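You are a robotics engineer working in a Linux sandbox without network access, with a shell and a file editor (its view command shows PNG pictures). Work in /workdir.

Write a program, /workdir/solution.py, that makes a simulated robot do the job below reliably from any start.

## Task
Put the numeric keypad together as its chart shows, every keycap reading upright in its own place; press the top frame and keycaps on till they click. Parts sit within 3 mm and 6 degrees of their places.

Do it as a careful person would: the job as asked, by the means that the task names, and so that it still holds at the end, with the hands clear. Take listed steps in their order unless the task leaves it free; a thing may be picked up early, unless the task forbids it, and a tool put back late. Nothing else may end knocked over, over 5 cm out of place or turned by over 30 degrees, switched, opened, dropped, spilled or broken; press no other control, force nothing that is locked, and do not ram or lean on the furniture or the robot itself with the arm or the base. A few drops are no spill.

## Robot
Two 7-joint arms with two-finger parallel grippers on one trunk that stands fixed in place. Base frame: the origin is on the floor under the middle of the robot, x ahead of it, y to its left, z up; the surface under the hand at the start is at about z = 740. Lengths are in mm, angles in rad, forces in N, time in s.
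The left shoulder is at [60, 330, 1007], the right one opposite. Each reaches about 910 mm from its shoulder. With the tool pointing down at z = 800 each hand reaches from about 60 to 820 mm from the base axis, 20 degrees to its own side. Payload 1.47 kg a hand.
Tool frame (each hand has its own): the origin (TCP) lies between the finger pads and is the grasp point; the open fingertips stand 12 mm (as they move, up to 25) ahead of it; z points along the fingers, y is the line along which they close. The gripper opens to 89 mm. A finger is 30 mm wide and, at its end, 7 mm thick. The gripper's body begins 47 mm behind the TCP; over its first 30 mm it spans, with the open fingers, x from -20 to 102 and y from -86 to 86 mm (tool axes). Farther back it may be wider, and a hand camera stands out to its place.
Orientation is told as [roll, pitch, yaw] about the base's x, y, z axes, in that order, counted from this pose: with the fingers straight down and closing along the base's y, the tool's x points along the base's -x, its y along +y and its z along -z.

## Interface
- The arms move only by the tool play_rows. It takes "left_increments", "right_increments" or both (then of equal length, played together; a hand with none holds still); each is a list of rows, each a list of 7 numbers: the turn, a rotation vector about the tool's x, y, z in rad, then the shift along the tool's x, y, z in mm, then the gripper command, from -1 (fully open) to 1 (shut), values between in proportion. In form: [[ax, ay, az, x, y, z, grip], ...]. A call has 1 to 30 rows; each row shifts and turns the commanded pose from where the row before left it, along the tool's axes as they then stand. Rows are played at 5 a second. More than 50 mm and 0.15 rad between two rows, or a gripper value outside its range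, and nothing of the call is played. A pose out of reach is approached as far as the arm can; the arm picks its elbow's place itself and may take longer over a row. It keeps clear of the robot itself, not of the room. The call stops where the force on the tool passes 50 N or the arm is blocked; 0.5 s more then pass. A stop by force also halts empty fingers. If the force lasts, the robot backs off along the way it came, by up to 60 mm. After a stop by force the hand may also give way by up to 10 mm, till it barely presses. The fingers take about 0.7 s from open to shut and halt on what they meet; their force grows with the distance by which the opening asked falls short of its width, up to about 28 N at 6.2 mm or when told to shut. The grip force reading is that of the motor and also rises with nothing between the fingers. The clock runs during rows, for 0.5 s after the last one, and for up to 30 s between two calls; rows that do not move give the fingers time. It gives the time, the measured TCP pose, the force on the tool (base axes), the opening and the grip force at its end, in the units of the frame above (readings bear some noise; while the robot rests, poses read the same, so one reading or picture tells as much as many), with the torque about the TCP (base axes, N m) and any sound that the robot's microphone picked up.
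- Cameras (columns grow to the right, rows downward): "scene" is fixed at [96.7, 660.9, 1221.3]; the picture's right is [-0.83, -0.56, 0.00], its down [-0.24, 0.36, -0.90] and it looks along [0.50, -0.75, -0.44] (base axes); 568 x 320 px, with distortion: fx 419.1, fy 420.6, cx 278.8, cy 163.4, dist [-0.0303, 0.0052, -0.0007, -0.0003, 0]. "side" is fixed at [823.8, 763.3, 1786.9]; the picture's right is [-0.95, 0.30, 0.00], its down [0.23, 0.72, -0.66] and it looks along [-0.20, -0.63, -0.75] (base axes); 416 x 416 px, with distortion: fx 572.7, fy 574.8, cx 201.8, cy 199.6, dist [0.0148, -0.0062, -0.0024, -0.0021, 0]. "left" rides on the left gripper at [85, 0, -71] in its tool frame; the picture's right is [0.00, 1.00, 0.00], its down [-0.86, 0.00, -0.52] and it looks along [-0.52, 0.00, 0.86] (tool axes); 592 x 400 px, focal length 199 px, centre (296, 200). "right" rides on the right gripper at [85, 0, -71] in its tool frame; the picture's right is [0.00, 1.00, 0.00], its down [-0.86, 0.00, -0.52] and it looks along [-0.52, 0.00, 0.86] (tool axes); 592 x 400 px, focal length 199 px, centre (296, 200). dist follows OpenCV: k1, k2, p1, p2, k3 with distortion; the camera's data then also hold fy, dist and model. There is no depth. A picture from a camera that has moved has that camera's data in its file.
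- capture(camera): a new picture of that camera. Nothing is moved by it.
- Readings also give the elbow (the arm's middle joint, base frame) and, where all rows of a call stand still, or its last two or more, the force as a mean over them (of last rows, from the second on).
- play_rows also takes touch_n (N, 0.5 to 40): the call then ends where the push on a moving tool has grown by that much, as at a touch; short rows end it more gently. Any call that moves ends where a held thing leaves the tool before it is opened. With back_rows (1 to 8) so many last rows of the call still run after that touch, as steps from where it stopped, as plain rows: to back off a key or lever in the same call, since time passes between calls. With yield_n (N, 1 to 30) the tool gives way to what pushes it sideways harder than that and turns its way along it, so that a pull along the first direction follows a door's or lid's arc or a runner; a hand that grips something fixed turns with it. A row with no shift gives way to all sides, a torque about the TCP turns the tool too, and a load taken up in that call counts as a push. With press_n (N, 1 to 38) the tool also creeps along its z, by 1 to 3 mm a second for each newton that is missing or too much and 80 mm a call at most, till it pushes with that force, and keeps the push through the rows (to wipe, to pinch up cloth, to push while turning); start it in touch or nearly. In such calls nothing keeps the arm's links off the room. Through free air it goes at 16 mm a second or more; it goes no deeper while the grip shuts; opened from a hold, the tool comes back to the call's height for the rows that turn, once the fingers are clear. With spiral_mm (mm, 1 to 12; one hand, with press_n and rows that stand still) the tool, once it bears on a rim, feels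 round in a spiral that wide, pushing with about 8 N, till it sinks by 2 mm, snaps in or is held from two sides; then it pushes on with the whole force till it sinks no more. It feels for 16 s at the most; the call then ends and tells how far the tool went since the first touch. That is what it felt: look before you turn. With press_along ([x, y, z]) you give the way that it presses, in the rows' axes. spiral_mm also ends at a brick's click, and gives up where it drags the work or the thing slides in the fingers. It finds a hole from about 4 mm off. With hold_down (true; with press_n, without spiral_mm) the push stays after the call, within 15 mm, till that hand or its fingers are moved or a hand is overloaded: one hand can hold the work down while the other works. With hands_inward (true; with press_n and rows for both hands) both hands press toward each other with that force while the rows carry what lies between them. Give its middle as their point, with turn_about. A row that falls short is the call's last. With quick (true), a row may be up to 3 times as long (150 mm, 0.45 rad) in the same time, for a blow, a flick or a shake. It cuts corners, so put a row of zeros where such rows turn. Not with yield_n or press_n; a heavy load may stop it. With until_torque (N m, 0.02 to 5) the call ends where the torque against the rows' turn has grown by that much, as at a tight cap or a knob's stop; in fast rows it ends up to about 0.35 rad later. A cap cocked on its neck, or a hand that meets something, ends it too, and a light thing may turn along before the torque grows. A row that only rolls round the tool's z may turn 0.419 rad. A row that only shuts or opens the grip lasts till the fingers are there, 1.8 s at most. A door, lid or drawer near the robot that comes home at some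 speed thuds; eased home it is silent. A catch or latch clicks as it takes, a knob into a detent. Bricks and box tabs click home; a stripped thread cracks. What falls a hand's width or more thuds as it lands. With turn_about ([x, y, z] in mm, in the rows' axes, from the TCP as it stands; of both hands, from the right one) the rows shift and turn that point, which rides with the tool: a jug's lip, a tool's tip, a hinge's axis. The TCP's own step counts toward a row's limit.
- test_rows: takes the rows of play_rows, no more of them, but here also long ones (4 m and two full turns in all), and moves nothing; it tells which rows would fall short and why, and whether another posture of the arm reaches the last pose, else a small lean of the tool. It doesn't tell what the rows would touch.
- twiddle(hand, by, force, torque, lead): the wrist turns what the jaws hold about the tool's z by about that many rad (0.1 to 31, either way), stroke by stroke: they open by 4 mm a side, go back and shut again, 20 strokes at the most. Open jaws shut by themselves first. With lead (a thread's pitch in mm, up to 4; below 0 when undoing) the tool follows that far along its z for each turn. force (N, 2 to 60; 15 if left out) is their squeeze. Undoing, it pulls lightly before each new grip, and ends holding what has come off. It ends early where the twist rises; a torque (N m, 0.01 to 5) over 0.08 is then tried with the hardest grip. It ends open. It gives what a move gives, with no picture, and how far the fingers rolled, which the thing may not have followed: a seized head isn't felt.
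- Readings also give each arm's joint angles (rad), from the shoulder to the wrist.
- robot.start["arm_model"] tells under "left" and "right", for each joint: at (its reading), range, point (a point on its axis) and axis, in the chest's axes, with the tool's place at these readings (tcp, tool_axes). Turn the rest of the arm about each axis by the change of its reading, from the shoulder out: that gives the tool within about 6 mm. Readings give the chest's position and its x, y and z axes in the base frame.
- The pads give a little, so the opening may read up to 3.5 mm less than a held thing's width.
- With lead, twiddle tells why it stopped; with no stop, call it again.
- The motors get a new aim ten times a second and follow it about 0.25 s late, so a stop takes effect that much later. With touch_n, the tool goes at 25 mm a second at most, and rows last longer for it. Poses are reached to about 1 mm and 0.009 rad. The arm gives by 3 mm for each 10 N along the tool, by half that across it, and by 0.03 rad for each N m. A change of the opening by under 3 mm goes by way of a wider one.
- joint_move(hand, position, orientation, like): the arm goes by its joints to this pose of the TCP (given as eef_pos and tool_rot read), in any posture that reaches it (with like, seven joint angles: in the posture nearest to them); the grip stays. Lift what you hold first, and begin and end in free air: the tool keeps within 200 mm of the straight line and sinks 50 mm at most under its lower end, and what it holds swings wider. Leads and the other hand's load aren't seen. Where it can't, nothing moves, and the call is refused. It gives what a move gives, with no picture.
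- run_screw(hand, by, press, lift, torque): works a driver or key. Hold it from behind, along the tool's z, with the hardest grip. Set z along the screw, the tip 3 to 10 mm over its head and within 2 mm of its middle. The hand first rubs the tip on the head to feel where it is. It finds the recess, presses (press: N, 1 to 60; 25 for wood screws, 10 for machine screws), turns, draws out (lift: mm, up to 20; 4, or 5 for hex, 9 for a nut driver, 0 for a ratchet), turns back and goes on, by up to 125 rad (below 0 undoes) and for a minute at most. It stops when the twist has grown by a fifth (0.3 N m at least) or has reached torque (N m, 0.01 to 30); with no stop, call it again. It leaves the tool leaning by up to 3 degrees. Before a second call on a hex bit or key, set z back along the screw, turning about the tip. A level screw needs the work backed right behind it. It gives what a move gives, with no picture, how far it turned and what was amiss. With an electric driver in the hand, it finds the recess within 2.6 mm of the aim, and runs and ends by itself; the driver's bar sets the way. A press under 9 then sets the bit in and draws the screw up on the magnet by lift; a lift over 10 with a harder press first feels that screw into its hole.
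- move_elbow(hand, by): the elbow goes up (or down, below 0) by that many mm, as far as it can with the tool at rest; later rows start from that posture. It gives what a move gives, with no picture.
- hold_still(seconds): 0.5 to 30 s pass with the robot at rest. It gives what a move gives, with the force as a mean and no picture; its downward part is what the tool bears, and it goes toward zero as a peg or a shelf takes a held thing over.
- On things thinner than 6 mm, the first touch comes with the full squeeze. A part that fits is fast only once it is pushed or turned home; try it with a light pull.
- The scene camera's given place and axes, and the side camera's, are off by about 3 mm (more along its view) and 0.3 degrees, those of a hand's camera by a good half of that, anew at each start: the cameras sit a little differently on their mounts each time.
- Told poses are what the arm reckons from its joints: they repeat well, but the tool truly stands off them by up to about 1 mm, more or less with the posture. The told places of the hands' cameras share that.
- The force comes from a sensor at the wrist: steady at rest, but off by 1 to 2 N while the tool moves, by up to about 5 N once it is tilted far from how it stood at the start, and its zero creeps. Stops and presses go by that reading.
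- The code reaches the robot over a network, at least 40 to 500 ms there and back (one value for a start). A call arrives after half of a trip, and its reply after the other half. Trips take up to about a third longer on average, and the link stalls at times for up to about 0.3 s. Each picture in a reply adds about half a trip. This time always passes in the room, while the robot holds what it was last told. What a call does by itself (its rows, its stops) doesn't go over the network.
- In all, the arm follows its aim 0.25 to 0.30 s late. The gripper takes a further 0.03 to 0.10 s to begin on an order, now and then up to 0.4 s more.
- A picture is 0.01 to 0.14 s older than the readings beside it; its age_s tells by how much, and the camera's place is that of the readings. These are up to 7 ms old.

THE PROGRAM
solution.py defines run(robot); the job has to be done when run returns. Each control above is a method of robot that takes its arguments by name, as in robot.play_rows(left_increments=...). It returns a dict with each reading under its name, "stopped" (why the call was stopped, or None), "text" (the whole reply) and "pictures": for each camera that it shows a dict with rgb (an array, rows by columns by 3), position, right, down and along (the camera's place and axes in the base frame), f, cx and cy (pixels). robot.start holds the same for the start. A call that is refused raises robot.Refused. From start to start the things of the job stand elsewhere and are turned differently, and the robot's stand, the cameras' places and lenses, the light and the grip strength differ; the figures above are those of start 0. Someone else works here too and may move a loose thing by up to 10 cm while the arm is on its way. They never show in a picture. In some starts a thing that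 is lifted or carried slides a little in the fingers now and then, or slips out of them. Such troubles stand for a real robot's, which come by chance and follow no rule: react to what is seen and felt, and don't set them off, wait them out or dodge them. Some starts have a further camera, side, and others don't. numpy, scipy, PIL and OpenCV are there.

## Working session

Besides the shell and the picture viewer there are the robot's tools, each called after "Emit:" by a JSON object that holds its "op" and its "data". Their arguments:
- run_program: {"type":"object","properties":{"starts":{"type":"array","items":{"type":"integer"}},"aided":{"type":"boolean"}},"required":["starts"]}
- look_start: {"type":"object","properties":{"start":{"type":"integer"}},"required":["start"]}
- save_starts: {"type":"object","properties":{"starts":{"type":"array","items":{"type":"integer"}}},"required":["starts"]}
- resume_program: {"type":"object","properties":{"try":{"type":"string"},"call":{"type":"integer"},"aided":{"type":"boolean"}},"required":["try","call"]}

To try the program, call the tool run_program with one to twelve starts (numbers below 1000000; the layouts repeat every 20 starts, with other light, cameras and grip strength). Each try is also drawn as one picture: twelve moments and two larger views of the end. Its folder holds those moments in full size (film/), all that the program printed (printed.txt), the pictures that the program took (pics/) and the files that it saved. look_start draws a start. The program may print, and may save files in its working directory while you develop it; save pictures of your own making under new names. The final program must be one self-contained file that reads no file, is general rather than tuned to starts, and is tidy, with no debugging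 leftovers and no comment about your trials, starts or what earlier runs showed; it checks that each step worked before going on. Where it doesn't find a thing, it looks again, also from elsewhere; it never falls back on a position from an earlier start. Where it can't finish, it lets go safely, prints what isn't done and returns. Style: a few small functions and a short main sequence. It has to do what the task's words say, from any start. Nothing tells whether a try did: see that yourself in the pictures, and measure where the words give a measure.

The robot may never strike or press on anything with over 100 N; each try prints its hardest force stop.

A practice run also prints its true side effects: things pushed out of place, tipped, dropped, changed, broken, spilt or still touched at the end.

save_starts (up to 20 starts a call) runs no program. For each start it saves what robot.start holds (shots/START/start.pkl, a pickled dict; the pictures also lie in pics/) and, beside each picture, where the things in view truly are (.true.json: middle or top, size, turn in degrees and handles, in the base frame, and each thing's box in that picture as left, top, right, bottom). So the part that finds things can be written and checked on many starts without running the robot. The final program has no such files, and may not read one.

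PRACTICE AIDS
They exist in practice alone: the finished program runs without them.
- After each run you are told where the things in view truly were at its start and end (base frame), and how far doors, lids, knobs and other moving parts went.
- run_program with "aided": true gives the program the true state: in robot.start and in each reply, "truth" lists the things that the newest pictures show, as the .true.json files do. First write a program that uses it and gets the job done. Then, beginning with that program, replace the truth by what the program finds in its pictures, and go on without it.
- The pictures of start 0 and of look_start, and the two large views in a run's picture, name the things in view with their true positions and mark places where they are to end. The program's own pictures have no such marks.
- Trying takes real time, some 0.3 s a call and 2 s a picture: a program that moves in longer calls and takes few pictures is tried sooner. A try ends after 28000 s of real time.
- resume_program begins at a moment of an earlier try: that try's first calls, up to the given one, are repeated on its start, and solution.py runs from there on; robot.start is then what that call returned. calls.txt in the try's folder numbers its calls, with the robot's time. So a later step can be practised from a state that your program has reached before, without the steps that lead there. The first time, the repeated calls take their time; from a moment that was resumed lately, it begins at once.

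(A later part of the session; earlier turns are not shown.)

View /tmp/ends.png

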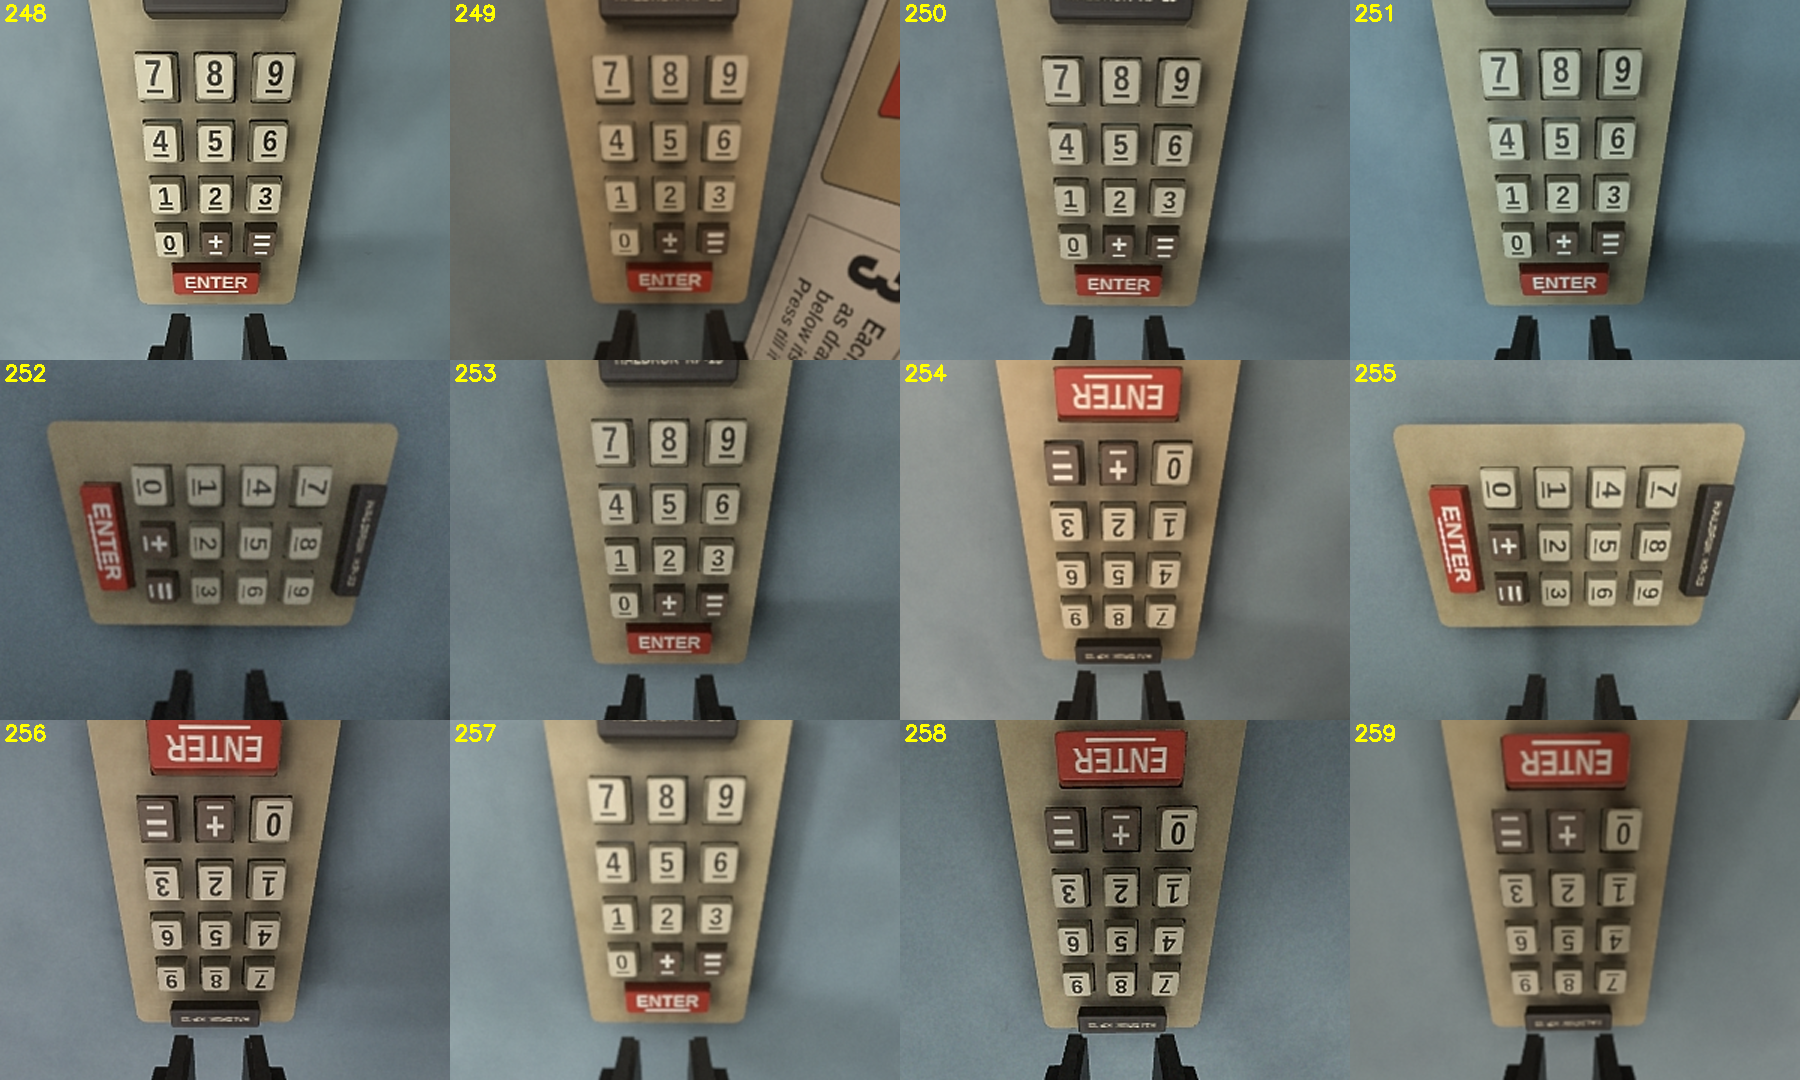

